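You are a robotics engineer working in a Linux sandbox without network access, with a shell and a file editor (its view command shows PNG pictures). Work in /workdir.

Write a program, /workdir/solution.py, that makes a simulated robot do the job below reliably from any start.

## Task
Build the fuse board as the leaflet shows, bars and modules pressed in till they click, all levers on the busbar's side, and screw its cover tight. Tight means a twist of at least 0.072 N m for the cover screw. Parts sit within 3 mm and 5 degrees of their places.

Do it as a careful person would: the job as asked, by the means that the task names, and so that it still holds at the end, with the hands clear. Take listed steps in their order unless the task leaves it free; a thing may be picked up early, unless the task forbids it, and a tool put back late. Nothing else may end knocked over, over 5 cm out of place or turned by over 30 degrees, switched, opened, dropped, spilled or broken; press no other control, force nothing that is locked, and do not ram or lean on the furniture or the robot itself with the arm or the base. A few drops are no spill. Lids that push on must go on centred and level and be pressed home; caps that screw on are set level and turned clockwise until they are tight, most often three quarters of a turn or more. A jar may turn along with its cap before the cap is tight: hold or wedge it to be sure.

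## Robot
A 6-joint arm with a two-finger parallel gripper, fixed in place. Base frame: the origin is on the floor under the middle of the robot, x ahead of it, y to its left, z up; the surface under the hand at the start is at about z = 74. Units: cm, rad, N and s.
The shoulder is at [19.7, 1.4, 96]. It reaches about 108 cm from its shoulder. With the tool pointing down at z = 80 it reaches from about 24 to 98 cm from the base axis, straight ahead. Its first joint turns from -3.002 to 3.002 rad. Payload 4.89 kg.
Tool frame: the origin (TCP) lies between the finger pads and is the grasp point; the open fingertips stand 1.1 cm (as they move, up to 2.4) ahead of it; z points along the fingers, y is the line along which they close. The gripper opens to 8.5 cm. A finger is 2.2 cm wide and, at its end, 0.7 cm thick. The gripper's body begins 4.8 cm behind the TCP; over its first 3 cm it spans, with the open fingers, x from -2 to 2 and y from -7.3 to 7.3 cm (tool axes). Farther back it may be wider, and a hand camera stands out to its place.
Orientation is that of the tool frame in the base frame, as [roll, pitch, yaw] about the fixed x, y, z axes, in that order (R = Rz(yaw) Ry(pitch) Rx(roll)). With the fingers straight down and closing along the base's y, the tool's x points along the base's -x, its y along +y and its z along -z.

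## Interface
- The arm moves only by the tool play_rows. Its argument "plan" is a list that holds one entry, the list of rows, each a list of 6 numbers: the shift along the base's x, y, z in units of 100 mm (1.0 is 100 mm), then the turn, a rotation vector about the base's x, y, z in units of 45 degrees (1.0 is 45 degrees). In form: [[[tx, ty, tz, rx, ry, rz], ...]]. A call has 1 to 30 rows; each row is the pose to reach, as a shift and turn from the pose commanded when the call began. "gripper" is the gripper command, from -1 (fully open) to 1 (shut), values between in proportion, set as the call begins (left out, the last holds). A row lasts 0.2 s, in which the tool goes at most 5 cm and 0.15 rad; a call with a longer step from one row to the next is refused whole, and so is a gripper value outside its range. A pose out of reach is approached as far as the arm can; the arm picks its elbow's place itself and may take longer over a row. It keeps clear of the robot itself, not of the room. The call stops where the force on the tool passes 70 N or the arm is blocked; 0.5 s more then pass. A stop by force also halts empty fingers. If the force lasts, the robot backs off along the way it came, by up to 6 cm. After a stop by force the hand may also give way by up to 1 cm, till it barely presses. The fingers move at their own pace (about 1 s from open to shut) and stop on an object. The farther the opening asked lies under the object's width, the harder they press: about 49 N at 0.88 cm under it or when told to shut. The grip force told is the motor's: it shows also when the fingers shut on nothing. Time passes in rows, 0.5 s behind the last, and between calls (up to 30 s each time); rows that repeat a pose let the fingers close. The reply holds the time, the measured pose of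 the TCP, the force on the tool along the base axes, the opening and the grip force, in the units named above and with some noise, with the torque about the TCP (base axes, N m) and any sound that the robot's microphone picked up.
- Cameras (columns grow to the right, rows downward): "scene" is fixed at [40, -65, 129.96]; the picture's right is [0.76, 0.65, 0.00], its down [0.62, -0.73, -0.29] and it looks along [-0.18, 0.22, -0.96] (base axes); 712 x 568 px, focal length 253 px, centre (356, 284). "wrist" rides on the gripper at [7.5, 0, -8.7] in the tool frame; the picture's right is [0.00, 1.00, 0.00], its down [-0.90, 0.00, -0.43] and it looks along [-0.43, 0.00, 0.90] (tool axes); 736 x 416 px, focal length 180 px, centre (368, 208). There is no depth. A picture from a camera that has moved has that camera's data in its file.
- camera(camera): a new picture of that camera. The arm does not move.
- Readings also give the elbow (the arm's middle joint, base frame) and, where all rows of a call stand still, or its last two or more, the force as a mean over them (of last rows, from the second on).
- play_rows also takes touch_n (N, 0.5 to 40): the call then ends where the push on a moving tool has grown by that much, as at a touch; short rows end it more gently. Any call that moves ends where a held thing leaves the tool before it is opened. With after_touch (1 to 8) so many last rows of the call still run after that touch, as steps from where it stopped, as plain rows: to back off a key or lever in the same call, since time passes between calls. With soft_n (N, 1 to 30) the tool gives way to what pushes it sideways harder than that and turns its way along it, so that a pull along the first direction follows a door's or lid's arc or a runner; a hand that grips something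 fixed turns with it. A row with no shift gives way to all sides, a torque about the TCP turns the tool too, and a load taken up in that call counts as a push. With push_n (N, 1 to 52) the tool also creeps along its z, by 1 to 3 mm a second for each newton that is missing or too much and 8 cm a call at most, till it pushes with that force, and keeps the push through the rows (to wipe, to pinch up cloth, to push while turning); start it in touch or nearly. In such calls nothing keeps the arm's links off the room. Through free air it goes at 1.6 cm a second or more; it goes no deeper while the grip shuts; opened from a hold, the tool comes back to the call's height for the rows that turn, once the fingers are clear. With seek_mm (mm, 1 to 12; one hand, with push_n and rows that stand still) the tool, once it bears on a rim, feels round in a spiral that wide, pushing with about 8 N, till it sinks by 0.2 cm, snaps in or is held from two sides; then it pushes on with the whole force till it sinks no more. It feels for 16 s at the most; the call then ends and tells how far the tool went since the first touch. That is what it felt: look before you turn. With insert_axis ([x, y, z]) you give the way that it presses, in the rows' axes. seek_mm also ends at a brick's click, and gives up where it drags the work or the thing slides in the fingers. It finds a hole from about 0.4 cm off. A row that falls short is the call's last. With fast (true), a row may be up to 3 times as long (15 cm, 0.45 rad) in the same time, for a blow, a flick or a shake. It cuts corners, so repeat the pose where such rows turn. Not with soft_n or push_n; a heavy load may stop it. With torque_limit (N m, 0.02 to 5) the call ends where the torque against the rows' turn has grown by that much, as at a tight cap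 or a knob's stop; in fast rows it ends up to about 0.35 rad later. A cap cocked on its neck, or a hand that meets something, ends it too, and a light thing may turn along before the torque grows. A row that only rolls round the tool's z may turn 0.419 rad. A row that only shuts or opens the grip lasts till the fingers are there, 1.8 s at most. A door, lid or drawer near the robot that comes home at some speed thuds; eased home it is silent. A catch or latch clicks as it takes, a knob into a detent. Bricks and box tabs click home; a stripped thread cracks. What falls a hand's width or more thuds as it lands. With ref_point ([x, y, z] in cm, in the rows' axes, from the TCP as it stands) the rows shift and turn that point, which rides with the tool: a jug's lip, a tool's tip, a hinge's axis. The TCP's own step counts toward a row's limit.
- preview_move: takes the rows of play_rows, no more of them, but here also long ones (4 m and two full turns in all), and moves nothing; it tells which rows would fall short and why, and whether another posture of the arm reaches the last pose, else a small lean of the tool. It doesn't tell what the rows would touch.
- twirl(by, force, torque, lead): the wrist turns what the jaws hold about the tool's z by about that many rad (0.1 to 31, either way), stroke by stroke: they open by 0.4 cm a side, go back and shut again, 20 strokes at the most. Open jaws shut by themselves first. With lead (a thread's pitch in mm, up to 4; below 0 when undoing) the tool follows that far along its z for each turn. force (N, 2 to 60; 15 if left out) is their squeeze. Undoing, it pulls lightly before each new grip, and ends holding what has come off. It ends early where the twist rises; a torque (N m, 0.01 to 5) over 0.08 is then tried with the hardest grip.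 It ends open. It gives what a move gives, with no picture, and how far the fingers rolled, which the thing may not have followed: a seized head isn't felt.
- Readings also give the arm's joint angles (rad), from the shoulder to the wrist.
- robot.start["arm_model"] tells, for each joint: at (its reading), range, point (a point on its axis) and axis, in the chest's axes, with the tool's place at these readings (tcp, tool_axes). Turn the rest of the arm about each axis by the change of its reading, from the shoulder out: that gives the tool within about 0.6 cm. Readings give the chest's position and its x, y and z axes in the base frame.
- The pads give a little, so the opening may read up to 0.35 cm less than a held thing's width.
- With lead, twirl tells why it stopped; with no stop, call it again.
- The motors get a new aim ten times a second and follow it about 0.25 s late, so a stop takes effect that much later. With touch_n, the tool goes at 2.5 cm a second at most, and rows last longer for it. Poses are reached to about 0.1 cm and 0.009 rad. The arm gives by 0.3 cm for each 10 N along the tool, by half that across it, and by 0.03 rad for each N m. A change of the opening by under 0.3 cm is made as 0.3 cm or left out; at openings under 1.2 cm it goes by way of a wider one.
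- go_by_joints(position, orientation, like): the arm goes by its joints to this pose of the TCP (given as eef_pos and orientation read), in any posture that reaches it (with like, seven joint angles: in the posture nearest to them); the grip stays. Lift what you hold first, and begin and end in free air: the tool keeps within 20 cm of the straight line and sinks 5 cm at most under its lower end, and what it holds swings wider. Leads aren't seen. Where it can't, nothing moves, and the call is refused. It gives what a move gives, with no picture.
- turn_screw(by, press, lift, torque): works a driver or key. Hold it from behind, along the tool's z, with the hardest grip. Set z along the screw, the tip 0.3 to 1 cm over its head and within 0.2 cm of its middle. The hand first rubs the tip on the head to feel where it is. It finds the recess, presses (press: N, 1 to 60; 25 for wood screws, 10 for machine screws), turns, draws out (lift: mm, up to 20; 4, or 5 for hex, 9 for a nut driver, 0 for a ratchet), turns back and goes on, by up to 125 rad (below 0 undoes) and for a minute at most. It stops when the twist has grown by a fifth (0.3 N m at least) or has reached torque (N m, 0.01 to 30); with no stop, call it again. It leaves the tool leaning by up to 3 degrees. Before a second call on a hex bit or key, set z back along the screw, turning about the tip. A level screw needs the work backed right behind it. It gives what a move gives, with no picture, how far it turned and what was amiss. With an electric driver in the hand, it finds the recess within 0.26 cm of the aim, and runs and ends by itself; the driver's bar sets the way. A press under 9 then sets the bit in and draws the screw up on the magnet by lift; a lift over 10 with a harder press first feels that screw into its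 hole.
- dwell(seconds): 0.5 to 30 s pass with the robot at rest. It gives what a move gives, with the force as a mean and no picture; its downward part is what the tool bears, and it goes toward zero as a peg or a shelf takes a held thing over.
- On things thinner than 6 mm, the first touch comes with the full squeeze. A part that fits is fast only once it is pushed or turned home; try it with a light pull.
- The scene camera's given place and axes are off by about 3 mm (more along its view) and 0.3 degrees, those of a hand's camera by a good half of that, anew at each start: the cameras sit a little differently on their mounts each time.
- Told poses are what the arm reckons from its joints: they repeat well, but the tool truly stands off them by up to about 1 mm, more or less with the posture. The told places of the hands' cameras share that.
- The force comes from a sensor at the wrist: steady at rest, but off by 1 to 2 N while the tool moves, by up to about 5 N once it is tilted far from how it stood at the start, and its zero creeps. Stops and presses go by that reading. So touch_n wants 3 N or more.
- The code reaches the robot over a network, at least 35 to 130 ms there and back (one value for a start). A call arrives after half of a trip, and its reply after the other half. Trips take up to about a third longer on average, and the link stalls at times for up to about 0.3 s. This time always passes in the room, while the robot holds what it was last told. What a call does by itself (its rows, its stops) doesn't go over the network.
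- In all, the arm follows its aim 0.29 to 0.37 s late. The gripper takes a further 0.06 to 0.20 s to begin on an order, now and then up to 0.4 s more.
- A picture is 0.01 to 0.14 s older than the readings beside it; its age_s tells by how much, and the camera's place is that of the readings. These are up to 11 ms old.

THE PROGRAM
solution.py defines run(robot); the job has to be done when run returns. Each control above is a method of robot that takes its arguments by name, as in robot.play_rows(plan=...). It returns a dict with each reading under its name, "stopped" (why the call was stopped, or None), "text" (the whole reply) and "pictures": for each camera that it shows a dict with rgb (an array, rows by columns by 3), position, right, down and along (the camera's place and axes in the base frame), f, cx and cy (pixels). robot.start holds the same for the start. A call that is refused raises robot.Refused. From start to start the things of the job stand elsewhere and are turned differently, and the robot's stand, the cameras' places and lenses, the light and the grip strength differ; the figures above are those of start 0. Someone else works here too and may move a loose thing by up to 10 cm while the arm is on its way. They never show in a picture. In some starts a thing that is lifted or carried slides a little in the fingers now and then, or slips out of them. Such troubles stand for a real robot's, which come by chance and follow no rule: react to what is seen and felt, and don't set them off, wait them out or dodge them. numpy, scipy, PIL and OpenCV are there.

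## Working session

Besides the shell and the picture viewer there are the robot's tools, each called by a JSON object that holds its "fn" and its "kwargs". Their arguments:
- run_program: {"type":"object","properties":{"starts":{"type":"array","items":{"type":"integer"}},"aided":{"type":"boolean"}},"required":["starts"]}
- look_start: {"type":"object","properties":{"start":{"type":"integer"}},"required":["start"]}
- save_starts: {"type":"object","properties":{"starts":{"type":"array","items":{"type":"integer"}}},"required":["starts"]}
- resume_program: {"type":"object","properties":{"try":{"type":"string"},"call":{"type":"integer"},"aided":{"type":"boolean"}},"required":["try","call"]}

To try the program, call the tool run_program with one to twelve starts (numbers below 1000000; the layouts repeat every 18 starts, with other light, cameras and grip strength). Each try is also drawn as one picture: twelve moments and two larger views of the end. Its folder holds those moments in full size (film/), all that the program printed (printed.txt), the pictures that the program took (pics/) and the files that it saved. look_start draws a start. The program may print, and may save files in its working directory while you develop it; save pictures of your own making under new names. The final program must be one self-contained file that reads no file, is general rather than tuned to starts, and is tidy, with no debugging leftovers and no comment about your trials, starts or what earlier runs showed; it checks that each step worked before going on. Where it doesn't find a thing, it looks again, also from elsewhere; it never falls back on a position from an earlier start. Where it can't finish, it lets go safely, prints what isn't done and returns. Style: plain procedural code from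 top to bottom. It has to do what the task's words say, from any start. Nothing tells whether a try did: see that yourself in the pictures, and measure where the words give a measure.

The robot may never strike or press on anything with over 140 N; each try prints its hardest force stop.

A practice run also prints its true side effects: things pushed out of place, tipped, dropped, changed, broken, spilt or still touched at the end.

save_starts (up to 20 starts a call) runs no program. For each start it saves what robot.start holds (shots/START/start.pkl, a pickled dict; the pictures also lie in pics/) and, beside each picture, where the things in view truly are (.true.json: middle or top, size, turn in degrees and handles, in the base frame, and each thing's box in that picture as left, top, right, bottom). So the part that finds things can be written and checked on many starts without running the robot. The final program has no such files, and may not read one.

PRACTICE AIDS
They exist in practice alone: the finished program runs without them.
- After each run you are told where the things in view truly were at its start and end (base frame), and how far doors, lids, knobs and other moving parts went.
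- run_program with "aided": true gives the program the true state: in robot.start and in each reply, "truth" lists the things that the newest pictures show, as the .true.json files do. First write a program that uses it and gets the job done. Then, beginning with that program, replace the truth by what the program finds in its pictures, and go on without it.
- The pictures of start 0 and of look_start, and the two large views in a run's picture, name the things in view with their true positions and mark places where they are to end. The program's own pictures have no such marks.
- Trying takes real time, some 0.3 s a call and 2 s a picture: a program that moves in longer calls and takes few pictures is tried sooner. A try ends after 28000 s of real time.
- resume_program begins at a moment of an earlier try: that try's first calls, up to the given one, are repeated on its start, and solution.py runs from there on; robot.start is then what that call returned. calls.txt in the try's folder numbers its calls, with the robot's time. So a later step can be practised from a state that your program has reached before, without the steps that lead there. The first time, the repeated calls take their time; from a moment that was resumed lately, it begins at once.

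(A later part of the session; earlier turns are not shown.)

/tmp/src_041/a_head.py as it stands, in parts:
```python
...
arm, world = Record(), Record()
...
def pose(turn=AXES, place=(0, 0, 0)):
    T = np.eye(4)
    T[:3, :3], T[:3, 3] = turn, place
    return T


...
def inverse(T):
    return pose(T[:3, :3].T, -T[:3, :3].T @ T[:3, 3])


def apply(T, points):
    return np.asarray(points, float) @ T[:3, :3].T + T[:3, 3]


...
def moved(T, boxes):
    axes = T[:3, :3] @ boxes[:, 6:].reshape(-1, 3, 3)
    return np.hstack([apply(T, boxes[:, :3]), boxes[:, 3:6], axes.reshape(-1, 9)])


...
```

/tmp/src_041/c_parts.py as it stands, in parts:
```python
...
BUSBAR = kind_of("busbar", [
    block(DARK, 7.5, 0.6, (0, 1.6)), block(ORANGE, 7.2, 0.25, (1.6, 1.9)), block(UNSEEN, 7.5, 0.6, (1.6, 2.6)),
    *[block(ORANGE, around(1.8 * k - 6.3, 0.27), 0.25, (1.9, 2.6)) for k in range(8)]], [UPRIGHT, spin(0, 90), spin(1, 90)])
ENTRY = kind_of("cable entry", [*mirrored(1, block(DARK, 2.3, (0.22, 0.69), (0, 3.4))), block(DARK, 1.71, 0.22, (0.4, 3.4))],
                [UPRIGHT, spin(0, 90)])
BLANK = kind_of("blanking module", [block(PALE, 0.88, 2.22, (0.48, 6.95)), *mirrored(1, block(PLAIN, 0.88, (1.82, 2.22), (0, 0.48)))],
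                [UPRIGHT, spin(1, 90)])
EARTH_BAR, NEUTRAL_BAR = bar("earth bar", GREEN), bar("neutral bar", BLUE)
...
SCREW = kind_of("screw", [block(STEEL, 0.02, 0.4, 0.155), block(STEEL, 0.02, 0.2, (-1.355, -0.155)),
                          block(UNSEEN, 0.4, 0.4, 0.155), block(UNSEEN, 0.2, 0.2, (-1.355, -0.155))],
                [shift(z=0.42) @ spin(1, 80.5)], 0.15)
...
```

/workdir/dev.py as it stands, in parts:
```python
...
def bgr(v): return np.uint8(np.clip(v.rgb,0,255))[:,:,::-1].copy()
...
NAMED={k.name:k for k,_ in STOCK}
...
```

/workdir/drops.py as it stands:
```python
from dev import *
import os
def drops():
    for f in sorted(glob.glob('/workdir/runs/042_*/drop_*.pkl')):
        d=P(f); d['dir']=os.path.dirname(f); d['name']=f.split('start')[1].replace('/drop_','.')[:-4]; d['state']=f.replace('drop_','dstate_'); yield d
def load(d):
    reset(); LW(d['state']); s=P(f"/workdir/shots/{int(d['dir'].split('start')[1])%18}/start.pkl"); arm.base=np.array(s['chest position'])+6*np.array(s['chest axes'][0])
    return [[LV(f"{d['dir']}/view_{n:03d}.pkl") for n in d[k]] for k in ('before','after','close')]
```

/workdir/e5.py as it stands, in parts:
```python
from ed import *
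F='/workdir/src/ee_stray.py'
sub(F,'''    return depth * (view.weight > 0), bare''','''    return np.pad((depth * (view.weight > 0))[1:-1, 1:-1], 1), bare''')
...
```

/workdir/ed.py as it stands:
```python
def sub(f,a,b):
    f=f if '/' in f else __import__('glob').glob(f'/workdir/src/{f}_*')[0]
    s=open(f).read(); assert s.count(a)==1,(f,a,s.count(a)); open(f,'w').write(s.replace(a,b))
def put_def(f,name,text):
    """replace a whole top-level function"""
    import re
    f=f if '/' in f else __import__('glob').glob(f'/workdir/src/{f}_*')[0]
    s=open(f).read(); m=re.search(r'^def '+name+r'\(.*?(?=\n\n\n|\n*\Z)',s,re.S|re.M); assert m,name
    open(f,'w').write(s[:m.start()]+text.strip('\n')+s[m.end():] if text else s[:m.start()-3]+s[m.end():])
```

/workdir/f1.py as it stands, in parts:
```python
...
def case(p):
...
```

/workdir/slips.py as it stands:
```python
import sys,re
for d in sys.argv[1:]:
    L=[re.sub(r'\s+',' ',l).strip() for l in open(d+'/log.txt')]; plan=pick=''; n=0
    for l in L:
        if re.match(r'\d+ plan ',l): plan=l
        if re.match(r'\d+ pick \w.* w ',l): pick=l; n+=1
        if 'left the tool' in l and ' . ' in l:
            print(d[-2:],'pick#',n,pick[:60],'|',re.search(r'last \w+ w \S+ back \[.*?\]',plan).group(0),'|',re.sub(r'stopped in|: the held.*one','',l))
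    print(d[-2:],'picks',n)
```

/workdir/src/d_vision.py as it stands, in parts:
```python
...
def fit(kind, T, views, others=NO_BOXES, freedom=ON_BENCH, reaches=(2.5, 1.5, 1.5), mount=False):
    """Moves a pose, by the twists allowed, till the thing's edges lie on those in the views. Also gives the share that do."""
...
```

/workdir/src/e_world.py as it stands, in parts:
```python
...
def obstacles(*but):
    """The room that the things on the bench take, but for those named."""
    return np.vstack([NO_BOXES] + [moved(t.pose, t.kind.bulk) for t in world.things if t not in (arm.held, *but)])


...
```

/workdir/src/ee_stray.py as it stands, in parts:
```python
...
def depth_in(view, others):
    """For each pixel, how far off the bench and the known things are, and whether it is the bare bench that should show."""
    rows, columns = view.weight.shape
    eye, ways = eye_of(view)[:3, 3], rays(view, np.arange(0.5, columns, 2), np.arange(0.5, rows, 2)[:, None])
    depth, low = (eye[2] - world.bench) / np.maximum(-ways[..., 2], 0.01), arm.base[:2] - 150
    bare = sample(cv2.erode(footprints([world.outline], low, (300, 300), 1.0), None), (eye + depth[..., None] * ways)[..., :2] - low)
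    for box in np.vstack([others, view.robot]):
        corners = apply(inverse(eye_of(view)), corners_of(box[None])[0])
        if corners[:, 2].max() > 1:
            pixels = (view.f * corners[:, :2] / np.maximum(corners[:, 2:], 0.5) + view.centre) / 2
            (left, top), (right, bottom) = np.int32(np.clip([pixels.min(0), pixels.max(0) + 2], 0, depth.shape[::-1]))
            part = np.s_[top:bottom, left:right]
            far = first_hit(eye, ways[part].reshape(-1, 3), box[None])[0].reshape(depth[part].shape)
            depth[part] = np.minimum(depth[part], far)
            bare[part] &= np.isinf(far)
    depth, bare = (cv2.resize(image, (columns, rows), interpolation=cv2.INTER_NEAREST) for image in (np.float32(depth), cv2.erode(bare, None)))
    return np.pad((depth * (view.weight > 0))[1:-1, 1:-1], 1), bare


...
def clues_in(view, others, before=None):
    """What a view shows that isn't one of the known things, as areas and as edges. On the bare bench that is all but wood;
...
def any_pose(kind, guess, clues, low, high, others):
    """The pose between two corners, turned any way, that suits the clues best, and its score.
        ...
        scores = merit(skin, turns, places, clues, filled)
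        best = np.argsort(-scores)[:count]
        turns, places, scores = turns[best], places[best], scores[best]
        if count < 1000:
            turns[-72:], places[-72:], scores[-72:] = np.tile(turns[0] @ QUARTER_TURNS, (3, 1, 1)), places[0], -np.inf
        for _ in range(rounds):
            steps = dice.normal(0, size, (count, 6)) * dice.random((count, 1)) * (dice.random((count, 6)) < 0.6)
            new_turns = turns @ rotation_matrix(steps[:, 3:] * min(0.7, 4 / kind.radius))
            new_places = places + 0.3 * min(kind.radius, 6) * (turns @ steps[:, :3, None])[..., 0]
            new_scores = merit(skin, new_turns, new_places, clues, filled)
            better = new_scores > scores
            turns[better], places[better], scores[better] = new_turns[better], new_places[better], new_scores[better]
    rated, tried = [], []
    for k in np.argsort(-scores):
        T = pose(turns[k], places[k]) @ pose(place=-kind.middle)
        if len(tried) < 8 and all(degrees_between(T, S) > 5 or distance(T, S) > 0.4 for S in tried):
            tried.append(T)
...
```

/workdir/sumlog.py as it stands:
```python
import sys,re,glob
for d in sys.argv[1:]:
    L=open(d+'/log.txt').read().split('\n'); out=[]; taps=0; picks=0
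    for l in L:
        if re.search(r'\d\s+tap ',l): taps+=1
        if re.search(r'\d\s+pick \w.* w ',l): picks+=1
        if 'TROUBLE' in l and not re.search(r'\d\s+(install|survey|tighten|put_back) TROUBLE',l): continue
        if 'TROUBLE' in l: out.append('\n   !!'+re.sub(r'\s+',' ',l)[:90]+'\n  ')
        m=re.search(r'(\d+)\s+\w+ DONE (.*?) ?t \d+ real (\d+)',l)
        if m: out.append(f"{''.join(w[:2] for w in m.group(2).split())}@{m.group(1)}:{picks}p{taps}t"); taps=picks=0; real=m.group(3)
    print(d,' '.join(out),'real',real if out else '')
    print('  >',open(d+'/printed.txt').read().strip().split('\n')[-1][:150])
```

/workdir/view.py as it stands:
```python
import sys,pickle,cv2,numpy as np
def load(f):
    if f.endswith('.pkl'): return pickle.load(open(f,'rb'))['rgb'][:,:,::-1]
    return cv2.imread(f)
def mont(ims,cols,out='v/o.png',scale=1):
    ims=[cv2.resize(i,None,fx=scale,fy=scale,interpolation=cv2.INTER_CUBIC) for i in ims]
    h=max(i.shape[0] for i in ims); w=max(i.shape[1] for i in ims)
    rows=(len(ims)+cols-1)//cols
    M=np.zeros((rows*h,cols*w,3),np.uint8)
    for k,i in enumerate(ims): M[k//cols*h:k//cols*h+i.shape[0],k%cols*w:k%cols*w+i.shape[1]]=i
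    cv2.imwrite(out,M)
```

```bash
cd /workdir && cat dev.py; python sumlog.py runs/041_* | cut -c1-260 | head -120
```

```text
import glob,pickle,sys,time
import numpy as np
src=''.join(open(f).read() for f in sorted(glob.glob('/workdir/src/*.py')))
exec(compile(src,'solution','exec'),globals())
from view import mont
arm.base=np.array([6,0,96.]); world.bench=74.0; arm.load=NO_BOXES; arm.held=None
RUNS={int(d.split('start')[1])%18:d for d in sorted(glob.glob('/workdir/runs/02[12]_start*')) if len(glob.glob(d+'/snap_c*'))}
KIND={'fuse board case':CASE,'fuse board cover':COVER,'busbar':BUSBAR,'cable entry':ENTRY,'blanking module':BLANK,'earth bar':EARTH_BAR,'neutral bar':NEUTRAL_BAR,'main switch':MAIN_SWITCH,'earth leakage switch':LEAKAGE_SWITCH,'orange lever breaker':ORANGE_BREAKER,'blue lever breaker':BLUE_BREAKER,'green lever breaker':GREEN_BREAKER}
def P(f): return pickle.load(open(f,'rb'))
def V(f,cam='wrist'):
    d=P(f) if isinstance(f,str) else f
    arm.at=pose(Rotation.from_euler('xyz',d['orientation']).as_matrix(),d['eef_pos']); arm.opening=d.get('opening',d.get('gripper_width',8.5))
    return view_of(cam,d['pictures'][cam] if 'pictures' in d else d)
def reset():
    world.mount={'wrist':np.eye(4),'scene':np.eye(4)}; world.tints={'wrist':[],'scene':[]}; world.bench=74.0
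reset()
PAL=np.array([(60,110,150),(0,140,255),(0,0,255),(0,255,255),(0,255,0),(255,80,0),(255,255,255),(120,0,120),(0,0,0),(0,150,150),(0,0,0),(0,0,0)],np.float32)
def show(v):
    S=np.stack(v.shades,-1).astype(np.float32)/255
    return np.uint8(np.clip(S@PAL,0,255)*(0.4+0.6*(v.weight>0))[...,None])
def bgr(v): return np.uint8(np.clip(v.rgb,0,255))[:,:,::-1].copy()
def overlay(v,kind,T,others=NO_BOXES,s=4,pad=10):
    pts=apply(T,kind.points); uv=project(v,pts); seen=in_sight(v,pts,np.vstack([moved(T,kind.boxes),others]))
    im=cv2.resize(bgr(v),None,fx=s,fy=s,interpolation=cv2.INTER_CUBIC)
    for u in uv[seen]: cv2.circle(im,(int(((u[0]+.5)*s-.5)*16),int(((u[1]+.5)*s-.5)*16)),14,(255,0,255),-1,cv2.LINE_AA,4)
    lo=np.maximum((uv.min(0)-pad)*s,0).astype(int); hi=((uv.max(0)+pad)*s).astype(int)
    return im[lo[1]:hi[1],lo[0]:hi[0]]
def LV(f,mount=True):
    d=P(f); d['rgb']=cv2.imdecode(d['png'],1); arm.at=d['at']; arm.opening=d['opening']; arm.load=d['load']
    if mount: world.mount['wrist']=d['mount']
    v=view_of(d['cam'],d); v.d=d; return v
def LS(dr):
    s=P(dr+'/start.pkl'); arm.base=np.array(s['chest position'])+6*np.array(s['chest axes'][0]); arm.load=NO_BOXES
    return s,[V(s,c) for c in s['pictures']]
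NAMED={k.name:k for k,_ in STOCK}
def LW(f):
    w=P(f); world.things=[Record(kind=NAMED[t[0]],pose=t[1],score=t[2] if len(t)>2 else 1) for t in w['things']]; world.case=world.things[0]
    world.outline=w['outline']; world.mount['wrist']=w['mount']; world.tints=w['tints']; world.bench=w['bench']; world.headroom=12.0; world.whim=0; world.dice=np.random.default_rng(0)
    if w.get('blocks'): world.case.kind=kind_of('case',w['blocks'],[UPRIGHT],0.5)
    arm.held=None; arm.load=NO_BOXES
    return w
def crop(v,pts,s=4,pad=12):
    uv=project(v,pts); lo=np.maximum(np.int32(uv.min(0)-pad),0); hi=np.int32(uv.max(0)+pad)
    return cv2.resize(bgr(v)[lo[1]:hi[1],lo[0]:hi[0]],None,fx=s,fy=s,interpolation=cv2.INTER_CUBIC)
def cropsh(v,c,pts,s=4,pad=12):
    uv=project(v,pts); lo=np.maximum(np.int32(uv.min(0)-pad),0); hi=np.int32(uv.max(0)+pad)
    return cv2.resize(np.dstack([v.shades[c]]*3)[lo[1]:hi[1],lo[0]:hi[0]],None,fx=s,fy=s,interpolation=cv2.INTER_NEAREST)
def truth(v,name,near=None):
    m=[q for q in v.d['truth'] if name in q['name']]
    return m[0] if near is None else min(m,key=lambda q:np.linalg.norm(q['centre']-near))
FULL=kind_of('case',CASE.blocks+[(c,b+s.site[:3,3]) for s in STEPS if s.kind is not SCREW for c,b in s.kind.blocks],[UPRIGHT],.5)
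def layouts():
    for dr in sorted(glob.glob('/workdir/runs/02[45]_*')):
        reset(); w=LW(dr+'/world.pkl'); s=P(dr+'/start.pkl'); arm.base=np.array(s['chest position'])+6*np.array(s['chest axes'][0])
        yield dr
def sub(f,a,b):
    s=open(f).read(); assert s.count(a)==1,(f,a,s.count(a)); open(f,'w').write(s.replace(a,b))
import re as _re, json
def start_view(dr,cam):
    d=json.load(open(f'{dr}/pics/000_{cam}.json')); d['rgb']=cv2.imread(f'{dr}/pics/000_{cam}.png')[:,:,::-1].copy()
    s=P(f"/workdir/shots/{int(dr.split('start')[1])%18}/start.pkl"); arm.load=NO_BOXES
    arm.at=pose(Rotation.from_euler('xyz',s['orientation']).as_matrix(),s['eef_pos']); arm.opening=8.5
    return view_of(cam,d)
def true_parts(dr):
    n=int(dr.split('start')[1])%18; txt=open('/workdir/starts.txt').read().split('=== start ')[n+1]
    return [(m[0],np.array(eval(m[1])),float(m[2]),float(m[3])) for m in _re.findall(r'\n   ([a-z ]+) (\[.*?\]) \[.*?\] (\S+) (\S+)',txt)]
def surveys(pat=('runs/02[45]_*','runs/033_*','runs/04[1-9]_*','runs/0[5-9][0-9]_*')):
    """loads each run's survey views into world.views; yields dir and the saved world"""
    for dr in sorted(sum((glob.glob('/workdir/'+p) for p in pat),[])):
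        st=sorted(glob.glob(dr+'/state_00*'))
        if not st or not glob.glob(dr+'/view_010*'): continue
        reset(); w=LW(st[0]); s=P(f"/workdir/shots/{int(dr.split('start')[1])%18}/start.pkl")
        arm.base=np.array(s['chest position'])+6*np.array(s['chest axes'][0])
        world.views=[start_view(dr,c) for c in ('scene','wrist')]
        for f in sorted(glob.glob(dr+'/view_*'))[:26]:
            d=P(f)
            if abs(np.linalg.norm(d['at'][:3,2]-(0,0,-1)))<0.65 and d['position'][2]-74>32.5 and not d.get('held'): world.views.append(LV(f,False))
        yield dr,w
runs/041_start72 @40:0p0t bu@73:1p2t neba@130:2p2t eaba@185:2p2t caen@214:1p1t caen@244:1p1t masw@300:2p2t ealesw@382:3p2t orlebr@421:1p2t orlebr@459:1p2t bllebr@497:1p2t bllebr@532:1p2t grlebr@570:1p2t grlebr@629:2p2t blmo@691:2p2t co@723:1p1t 
   !! 769 install TROUBLE the screw slipped out of the fingers
   
   !!1022 install TROUBLE the screw did not go into its place
   
   !!1150 install TROUBLE the screw did not go into its place
   real 1332
  > SystemError: gave up (debug)
runs/041_start73 @47:0p0t 
   !! 59 install TROUBLE the fingers missed the busbar
   
   !! 79 install TROUBLE the busbar did not come down on the bench
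   bu@149:3p2t neba@203:2p2t 
   !! 239 install TROUBLE the arm was stopped on its way: stopped in row 9: the held thing left
   eaba@304:4p2t caen@333:1p1t caen@362:1p1t masw@396:1p2t ealesw@453:2p2t orlebr@483:1p2t orlebr@514:1p2t bllebr@545:1p2t bllebr@579:1p2t 
   !! 593 install TROUBLE the green lever breaker slipped out of the fingers
   
   !! 700 install TROUBLE the case was not found
   
   !! 799 install TROUBLE the case was not found
   real 1124
  > SystemError: gave up (debug)
runs/041_start74 @44:0p0t bu@77:1p2t 
   !! 89 install TROUBLE the fingers missed the neutral bar
   neba@156:2p2t eaba@233:3p2t caen@263:1p1t caen@294:1p1t masw@375:3p2t ealesw@456:3p2t orlebr@492:1p2t 
   !! 505 install TROUBLE the arm was stopped on its way: stopped in row 4: the held thing left
   orlebr@545:2p2t bllebr@577:1p2t bllebr@613:1p2t grlebr@646:1p2t grlebr@681:1p2t 
   !! 716 install TROUBLE the arm was stopped on its way: stopped in row 8: the held thing left
   
   !! 782 install TROUBLE the arm was stopped on its way: stopped in row 14: the held thing lef
   blmo@847:7p2t 
   !! 860 install TROUBLE the arm was stopped on its way: stopped in row 12: the held thing lef
   co@899:2p1t sc@949:2p1t sc@1002:2p1t 
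   !!1132 tighten TROUBLE a screw did not get tight
   
   !!1274 tighten TROUBLE a screw did not get tight
   
   !!1416 tighten TROUBLE a screw did not get tight
   real 1696
  > SystemError: gave up (debug)
runs/041_start75 @59:0p0t bu@137:3p2t neba@195:2p2t eaba@276:3p2t caen@308:1p1t caen@339:1p1t masw@398:2p2t 
   !! 457 install TROUBLE the arm was stopped on its way: stopped in row 5: the held thing left
   ealesw@525:5p2t orlebr@558:1p2t 
   !! 615 install TROUBLE the arm was stopped on its way: stopped in row 4: the held thing left
   orlebr@660:3p2t bllebr@692:1p2t bllebr@726:1p2t grlebr@758:1p2t 
   !! 832 install TROUBLE the green lever breaker was not found
   
   !! 908 install TROUBLE the green lever breaker was not found
   
   !! 985 install TROUBLE the green lever breaker was not found
   real 1302
  > SystemError: gave up (debug)
runs/041_start76 @46:0p0t bu@111:2p4t 
   !! 125 install TROUBLE the arm was stopped on its way: stopped in row 5: the held thing left
   neba@213:4p2t eaba@290:3p2t 
   !! 303 install TROUBLE the arm was stopped on its way: stopped in row 29: the held thing lef
   
   !! 458 install TROUBLE the cable entry did not go into its place
   
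   !! 587 install TROUBLE the cable entry did not go into its place
   real 661
  > SystemError: gave up (debug)
runs/041_start77 @56:0p0t bu@137:3p2t 
   !! 150 install TROUBLE the fingers missed the neutral bar
   
   !! 227 install TROUBLE the neutral bar slipped out of the fingers
   
   !! 423 install TROUBLE the neutral bar was not found
   real 438
  > SystemError: gave up (debug)
runs/041_start78 @53:0p0t bu@109:2p2t 
   !! 126 install TROUBLE the neutral bar did not come down on the bench
   
   !! 159 install TROUBLE the neutral bar did not come down on the bench
   
   !! 192 install TROUBLE the neutral bar did not come down on the bench
   real 385
  > SystemError: gave up (debug)
runs/041_start79 @69:0p0t bu@135:2p4t neba@193:2p2t eaba@250:2p2t caen@280:1p1t caen@310:1p1t masw@343:1p2t ealesw@424:3p2t orlebr@462:1p2t orlebr@501:1p2t bllebr@537:1p2t bllebr@573:1p2t grlebr@613:1p2t grlebr@649:1p2t blmo@708:2p2t co@741:1p1t 
   !! 786 install TROUBLE the fingers missed the screw
   sc@840:3p1t sc@891:2p1t 
   !! 898 tighten TROUBLE the screwdriver is no longer where it was seen
   @1070:2p0t @1097:1p0t real 2484
  > The fuse board is built, its cover is screwed tight, and the screwdriver is back in its place.
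runs/041_start80 @47:0p0t 
   !! 60 install TROUBLE the arm was stopped on its way: stopped in row 3: the held thing left 
   bu@126:3p2t neba@182:2p2t eaba@240:2p2t caen@274:1p1t caen@307:1p1t masw@364:2p2t ealesw@421:2p2t orlebr@456:1p2t orlebr@489:1p2t bllebr@524:1p2t bllebr@580:2p2t grlebr@615:1p2t grlebr@651:1p2t blmo@732:3p2t co@762:1p1t sc@789:1p1t sc@852:2p5t 
   !! 971 tighten TROUBLE a screw did not get tight
   
   !!1218 tighten TROUBLE the case was not found
   
   !!1318 tighten TROUBLE the case was not found
   real 1527
  > SystemError: gave up (debug)
runs/041_start81 @42:0p0t bu@113:2p6t neba@197:3p2t eaba@254:2p2t caen@285:1p1t 
   !! 299 install TROUBLE the arm was stopped on its way: stopped in row 10: the held thing lef
   
   !! 359 install TROUBLE the cable entry is no longer where it was seen
   
   !! 367 install TROUBLE the cable entry is no longer where it was seen
   real 629
  > SystemError: gave up (debug)
runs/041_start82 @57:0p0t bu@144:2p10t 
   !! 197 install TROUBLE the neutral bar is no longer where it was seen
   neba@233:3p2t eaba@319:3p2t caen@352:1p1t caen@384:1p1t masw@419:1p2t ealesw@502:3p2t orlebr@536:1p2t orlebr@568:1p2t bllebr@601:1p2t bllebr@637:1p2t grlebr@670:1p2t grlebr@730:2p2t blmo@814:3p2t co@844:1p1t sc@872:1p1t 
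   !! 924 install TROUBLE the screw does not stand in its hole
   
   !! 967 install TROUBLE the fingers missed the screw
   
   !! 985 install TROUBLE the fingers missed the screw
   real 1478
  > SystemError: gave up (debug)
runs/041_start83 @48:0p0t bu@129:3p2t neba@218:3p4t eaba@301:3p2t caen@331:1p1t caen@402:1p6t masw@486:3p2t ealesw@575:3p2t orlebr@611:1p2t orlebr@646:1p2t bllebr@679:1p2t bllebr@711:1p2t grlebr@746:1p2t grlebr@785:1p2t blmo@864:3p2t co@892:1p1t sc@921:1p2t sc
   !!1101 tighten TROUBLE a screw did not get tight
   
   !!1252 install TROUBLE the screw was not found
   
   !!1252 tighten TROUBLE the screw was not found
   
   !!1362 tighten TROUBLE a screw did not get tight
```

```bash
cd /workdir && python slips.py runs/041_* runs/042_* | cut -c1-220; python -c "
from drops import *
for d in drops():
    q=d['truth']; print(d['name'],d['kind'],d['mode'],q and (apply(inverse(d['case']),q['centre']).round(1),q.get('tilt')))
"
```

```text
72 pick# 24 763 pick screw w 0.88 grip 43.9 | last True w 0.8 back [-0.38 -0. 0.92] | 770 . [ 56.97 -37.5 86.56] F [-0.7 -0.1 -1. ] w 0.0  row 3 []
72 picks 27
73 pick# 7 238 pick earth bar w 7.99 grip 44.4 | last False w 8.0 back [0. 0.5 0.87] | 239 . [ 23.02 -60.06 88.92] F [-2.1 1.5 3.4] w 3.27  row 9 ['heard: thud']
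73 pick# 18 557 pick blue lever breaker w 4.49 grip 44.5 | last True w 4.44 back [0. 0. 1.] | 591 . [ 28.84 -41.34 83.32] F [-1.8 0.7 2.1] w 3.14  row 5 []
73 pick# 19 591 pick green lever breaker w 3.14 grip 1.8 | last True w 4.44 back [0. 0. 1.] | 601 . [ 60.98 -55.29 88.93] F [-1. 0.2 -0.7] w 0.0  row 13 []
73 picks 19
74 pick# 16 504 pick orange lever breaker w 4.5 grip 45.8 | last True w 4.44 back [0. 0. 1.] | 505 . [ 54.62 -60.09 93.1 ] F [-0.5 -0.5 -0.3] w 0.99  row 4 []
74 pick# 23 715 pick blanking module w 4.5 grip 45.4 | last True w 4.44 back [0. 0. 1.] | 716 . [ 51.99 -50.13 93.2 ] F [-0.2 -0.2 -0.4] w 0.0  row 8 ['heard: thud']
74 pick# 26 781 pick blanking module w 4.5 grip 45.0 | last True w 4.44 back [0. 0. 1.] | 782 . [ 51.6 -50.16 93.19] F [ 0.2 0. -0.1] w 0.47  row 14 ['heard: thud']
74 pick# 29 859 pick cover w 6.79 grip 46.3 | last True w 6.62 back [-0.26 0. 0.97] | 860 . [ 90.16 -24.62 92.11] F [ 0.2 -0.3 -0.3] w 1.4  row 12 ['heard: thud']
74 picks 38
75 pick# 15 456 pick earth leakage switch w 4.52 grip 50.8 | last True w 4.44 back [0. 0. 1.] | 457 . [ 44.22 -54.93 93.24] F [-0.7 -0.7 -0.4] w 0.0  row 5 []
75 pick# 20 614 pick orange lever breaker w 4.52 grip 50.6 | last True w 4.44 back [0. 0. 1.] | 615 . [ 43.57 -54.54 93.21] F [-0.2 0.4 -1.3] w 3.31  row 4 []
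75 picks 24
76 pick# 3 124 pick neutral bar w 2.48 grip 44.1 | last False w 2.4 back [-0.26 0.97 0. ] | 125 . [ 56.18 -76.03 88.92] F [1.2 1. 0.2] w 0.0  row 5 []
76 pick# 10 302 pick cable entry w 1.4 grip 44.0 | last True w 1.38 back [0. 0. 1.] | 303 . [ 68.25 -49.48 89.98] F [0.49 0.53 0.68] w 0.0  row 29 []
76 picks 12
77 pick# 6 219 pick neutral bar w 0.88 grip 57.0 | last True w 0.9 back [0. 0. 1.] | 223 . [ 50.01 -59.85 85.4 ] F [-0.3 -0.3 0.7] w 0.0  row 13 []
77 picks 6
78 picks 5
79 picks 29
80 pick# 1 59 pick busbar w 1.2 grip 42.6 | last True w 1.2 back [0. 0. 1.] | 60 . [ 46.7 -33.86 87.97] F [-0.3 0.8 -0.3] w 0.0  row 3 []
80 pick# 29 890 pick screwdriver w 3.36 grip 42.1 | last True w 3.26 back [-0.52 0. 0.86] | 1118 . [ 35.65 -61.09 96.51] F [-3.4 0.7 15.9] w 1.04  row 16 ['heard: thud']
80 pick# 29 890 pick screwdriver w 3.36 grip 42.1 | last True w 3.26 back [-0.52 0. 0.86] | 1120 . [ 33.87 -62.21 96.46] F [ 0. 0.6 -1.3] w 0.0  row 9 []
80 picks 29
81 pick# 9 298 pick cable entry w 1.39 grip 70.0 | last True w 1.38 back [0. 0. 1.] | 299 . [ 63.99 -31.22 90.69] F [-0.6 0.6 0. ] w 0.0  row 10 []
81 picks 9
82 picks 28
83 picks 33
00 pick# 4 149 pick earth leakage switch w 4.46 grip 35.9 | last True w 4.44 back [0. 0. 1.] | 150 . [ 42.22 -59.8 93.18] F [0.1 0.2 0.4] w 4.07  row 7 ['heard: thud']
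00 pick# 8 272 pick blue lever breaker w 4.46 grip 31.9 | last True w 4.44 back [0. 0. 1.] | 273 . [ 50.09 -60.13 93.11] F [-0.1 0.1 0.8] w 4.07  row 8 ['heard: thud']
00 pick# 10 320 pick blue lever breaker w 4.54 grip 31.4 | last False w 4.44 back [0.87 0. 0.5 ] | 324 . [ 43.56 -70.36 91.42] F [-0.1 4.4 -0.5] w 4.07  row 4 ['heard: thud']
00 picks 11
01 picks 14
90 picks 9
91 pick# 7 232 pick earth bar w 0.9 grip 59.5 | last True w 1.38 back [0. 0. 1.] | 264 . [ 34.97 -38.77 80.06] F [-0.8 0.4 0. ] w 0.96  row 5 []
91 picks 14
92 pick# 5 210 pick earth bar w 2.48 grip 33.1 | last False w 2.4 back [-0.26 0.97 0. ] | 211 . [ 34.68 -57.77 88.99] F [-0.4 0.7 0.1] w 1.99  row 10 ['heard: thud']
92 pick# 9 337 pick main switch w 4.47 grip 33.7 | last False w 4.44 back [0.71 0. 0.71] | 338 . [ 38.72 -40.63 88.66] F [-0.6 -0.9 0.3] w 4.03  row 4 []
92 pick# 10 359 pick main switch w 4.47 grip 32.7 | last False w 4.44 back [0.71 0. 0.71] | 360 . [ 39.35 -39.34 89.15] F [-1. -1. 0.1] w 3.99  row 6 ['heard: thud']
92 picks 16
93 pick# 1 90 pick busbar w 2.61 grip 22.3 | last False w 2.6 back [-0. 1. 0.] | 91 . [ 47.74 -49.65 88.97] F [ 0.3 -0.2 0.5] w 2.09  row 6 ['heard: thud']
93 picks 14
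94 picks 16
95 picks 3
96 pick# 1 67 pick busbar w 2.59 grip 23.9 | last False w 2.6 back [-0.71 0.71 0. ] | 68 . [ 41.47 -41.89 89.23] F [-2.4 1.4 1. ] w 2.21  row 5 []
96 pick# 8 364 pick earth bar w 2.5 grip 29.7 | last False w 2.4 back [-0. 1. 0.] | 365 . [ 28.86 -52.59 88.6 ] F [ 0.2 -1.5 -0.1] w 1.98  row 5 []
96 pick# 18 703 pick blue lever breaker w 4.51 grip 29.4 | last True w 4.44 back [0. 0. 1.] | 704 . [ 41.34 -78.71 93.24] F [ 0. -0.9 1.1] w 4.0  row 4 []
96 picks 32
97 picks 20
98 picks 21
99 picks 16
101.1 cover high (array([-0.3, -0.1,  9.1]), 5)
90.1 busbar high (array([-1.4, -6.3,  4.8]), 2)
90.2 cable entry high (array([-1.6, 13.7,  0.7]), 90)
90.3 main switch high (array([ 8.1, -1.5,  6.5]), 11)
91.1 neutral bar high (array([6.2, 3.1, 2.2]), 90)
91.2 cable entry low (array([-3.8, 13.8,  1.7]), 0)
91.3 earth leakage switch high (array([-1.1, -1.4,  5.1]), 89)
92.1 cable entry any (array([-1.3,  1.3,  4.7]), 0)
92.2 orange lever breaker high (array([-5.2,  5.5,  4.5]), 110)
93.1 earth bar high (array([-5.4,  8.5,  2.8]), 180)
94.1 neutral bar any (array([ 0.4, -4.4,  2.9]), 33)
94.2 orange lever breaker low (array([1.6, 1.1, 6.5]), 9)
94.3 orange lever breaker any (array([-7.3, -0.1,  6.4]), 0)
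97.1 blanking module high (array([-10.4,  -3.1,   6.8]), 42)
97.2 cover high (array([ 0.3,  0.6, 10.2]), 10)
98.1 green lever breaker high (array([-5.3,  0. ,  6.4]), 0)
98.2 blanking module any (array([-7. , -7.8,  7.5]), 66)
99.1 screw high None
99.2 screw any None
```

```bash
cd /workdir
cat > t39.py <<'E'
from drops import *
ims=[]
for d in drops():
    if d['name'] not in sys.argv[1:]: continue
    b,a,c=load(d); others=obstacles()
    world.case.pose=fit(world.case.kind,world.case.pose,a,obstacles(world.case))[0]
    for v in b: v.case=fit(world.case.kind,d['case'],b,obstacles(world.case),reaches=[1.5,1.5])[0]
    clues=[clues_in(v,others,w) for v,w in zip(a,b)]
    for cl in clues[:4]:
        ims+=[cv2.resize(bgr(cl.view),(368,208),interpolation=cv2.INTER_AREA),cv2.resize(np.uint8(255*np.dstack([cl.news,cl.news*.6,np.max(cl.edges,0)])),(368,208),interpolation=cv2.INTER_AREA)]
mont(ims,4)
E
python t39.py 98.2
```

```text
(no output)
```

View /workdir/v/o.png

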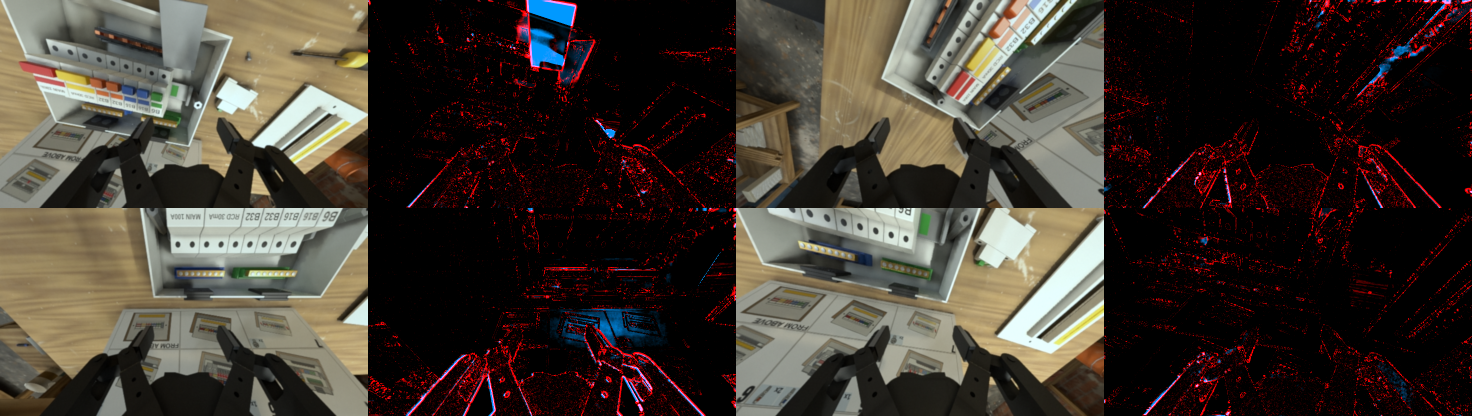

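```bash
cd /workdir && python - <<'E'
from ed import *
f='/workdir/src/ee_stray.py'
sub(f,"return np.pad((depth * (view.weight > 0))[1:-1, 1:-1], 1), bare","return np.pad(np.where(view.weight > 0, depth, -np.inf)[1:-1, 1:-1], 1, constant_values=-np.inf), bare")
sub(f,"new_places = places + 0.3 * min(kind.radius, 6) * (turns @ steps[:, :3, None])[..., 0]","new_places = np.clip(places + 0.3 * min(kind.radius, 6) * (turns @ steps[:, :3, None])[..., 0], low, high)")
E
python t35.py 98.2 99.1 99.2
cat > t40.py <<'E'
from drops import *
# negatives: put the found thing among the known ones, and search for other kinds
rng=np.random.default_rng(1)
for d in drops():
    b,a,c=load(d); k=NAMED[d['kind']]; others=obstacles()
    world.case.pose=fit(world.case.kind,world.case.pose,a,obstacles(world.case))[0]
    for v in b: v.case=fit(world.case.kind,d['case'],b,obstacles(world.case),reaches=[1.5,1.5])[0]
    lo,hi=world.case.pose[:3,3]-(22,22,0),world.case.pose[:3,3]+(22,22,11)
    r=any_pose(k,d['at'],[clues_in(v,others,w) for v,w in zip(a,b)],lo,hi,others); out=[(round(float(r[0][0]),2),round(float(r[0][1]),2))]
    others=np.vstack([others,moved(r[0][2],k.bulk)]); clues=[clues_in(v,others,w) for v,w in zip(a,b)]
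    for k2 in (k,[SCREW,ENTRY,BLANK,EARTH_BAR,BUSBAR][rng.integers(5)]):
        r=any_pose(k2,d['at'],clues,lo,hi,others); out.append((k2.name[:6],round(float(r[0][0]),2),round(float(r[0][1]),2)))
    print(d['name'],out,flush=True)
E
python t40.py
```

```text
98.2 blanking mod [(0.27, 0.7), (0.27, 0.7), (0.2, 0.72)] [-0.1  0.1  0.1] tilt 66 66 gap -0.12 t 0.7 3.7
99.1 screw [(0.12, 0.5), (0.12, 0.5), (0.12, 0.5)] None tilt 122 None gap 0.68 t 0.7 2.0
99.2 screw [(0.16, 0.5), (0.16, 0.5), (0.16, 0.5)] None tilt 39 None gap -0.15 t 0.6 1.9
101.1 [(0.52, 0.62), ('cover', 0.1, 0.29), ('blanki', 0.55, 0.31)]
90.1 [(0.99, 0.67), ('busbar', 0.34, 0.41), ('blanki', 0.32, 0.42)]
90.2 [(0.28, 0.64), ('cable ', 0.17, 0.56), ('earth ', 0.2, 0.36)]
90.3 [(0.49, 0.72), ('main s', 0.05, 0.16), ('busbar', 0.01, 0.32)]
91.1 [(0.78, 0.75), ('neutra', 0.48, 0.64), ('screw', 0.12, 0.5)]
91.2 [(0.5, 0.61), ('cable ', 0.22, 0.37), ('screw', 0.46, 0.5)]
91.3 [(0.71, 0.61), ('earth ', 0.17, 0.14), ('busbar', 0.09, 0.22)]
92.1 [(0.7, 0.34), ('cable ', 0.09, 0.31), ('busbar', 0.05, 0.24)]
92.2 [(0.99, 0.44), ('orange', 0.5, 0.18), ('cable ', 0.23, 0.36)]
93.1 [(0.71, 0.75), ('earth ', 0.45, 0.52), ('cable ', 0.19, 0.34)]
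94.1 [(0.71, 0.6), ('neutra', 0.41, 0.37), ('busbar', 0.11, 0.44)]
94.2 [(0.58, 0.51), ('orange', 0.02, 0.21), ('blanki', 0.12, 0.33)]
94.3 [(0.51, 0.53), ('orange', 0.1, 0.49), ('cable ', 0.14, 0.47)]
97.1 [(0.32, 0.67), ('blanki', 0.13, 0.41), ('busbar', 0.0, 0.36)]
97.2 [(0.48, 0.57), ('cover', 0.13, 0.27), ('cable ', 0.11, 0.84)]
98.1 [(0.7, 0.84), ('green ', 0.41, 0.26), ('blanki', 0.41, 0.25)]
98.2 [(0.27, 0.7), ('blanki', 0.12, 0.5), ('earth ', 0.11, 0.5)]
99.1 [(0.12, 0.5), ('screw', 0.09, 0.5), ('blanki', 0.0, 0.0)]
99.2 [(0.16, 0.5), ('screw', 0.11, 0.5), ('screw', 0.1, 0.5)]
```

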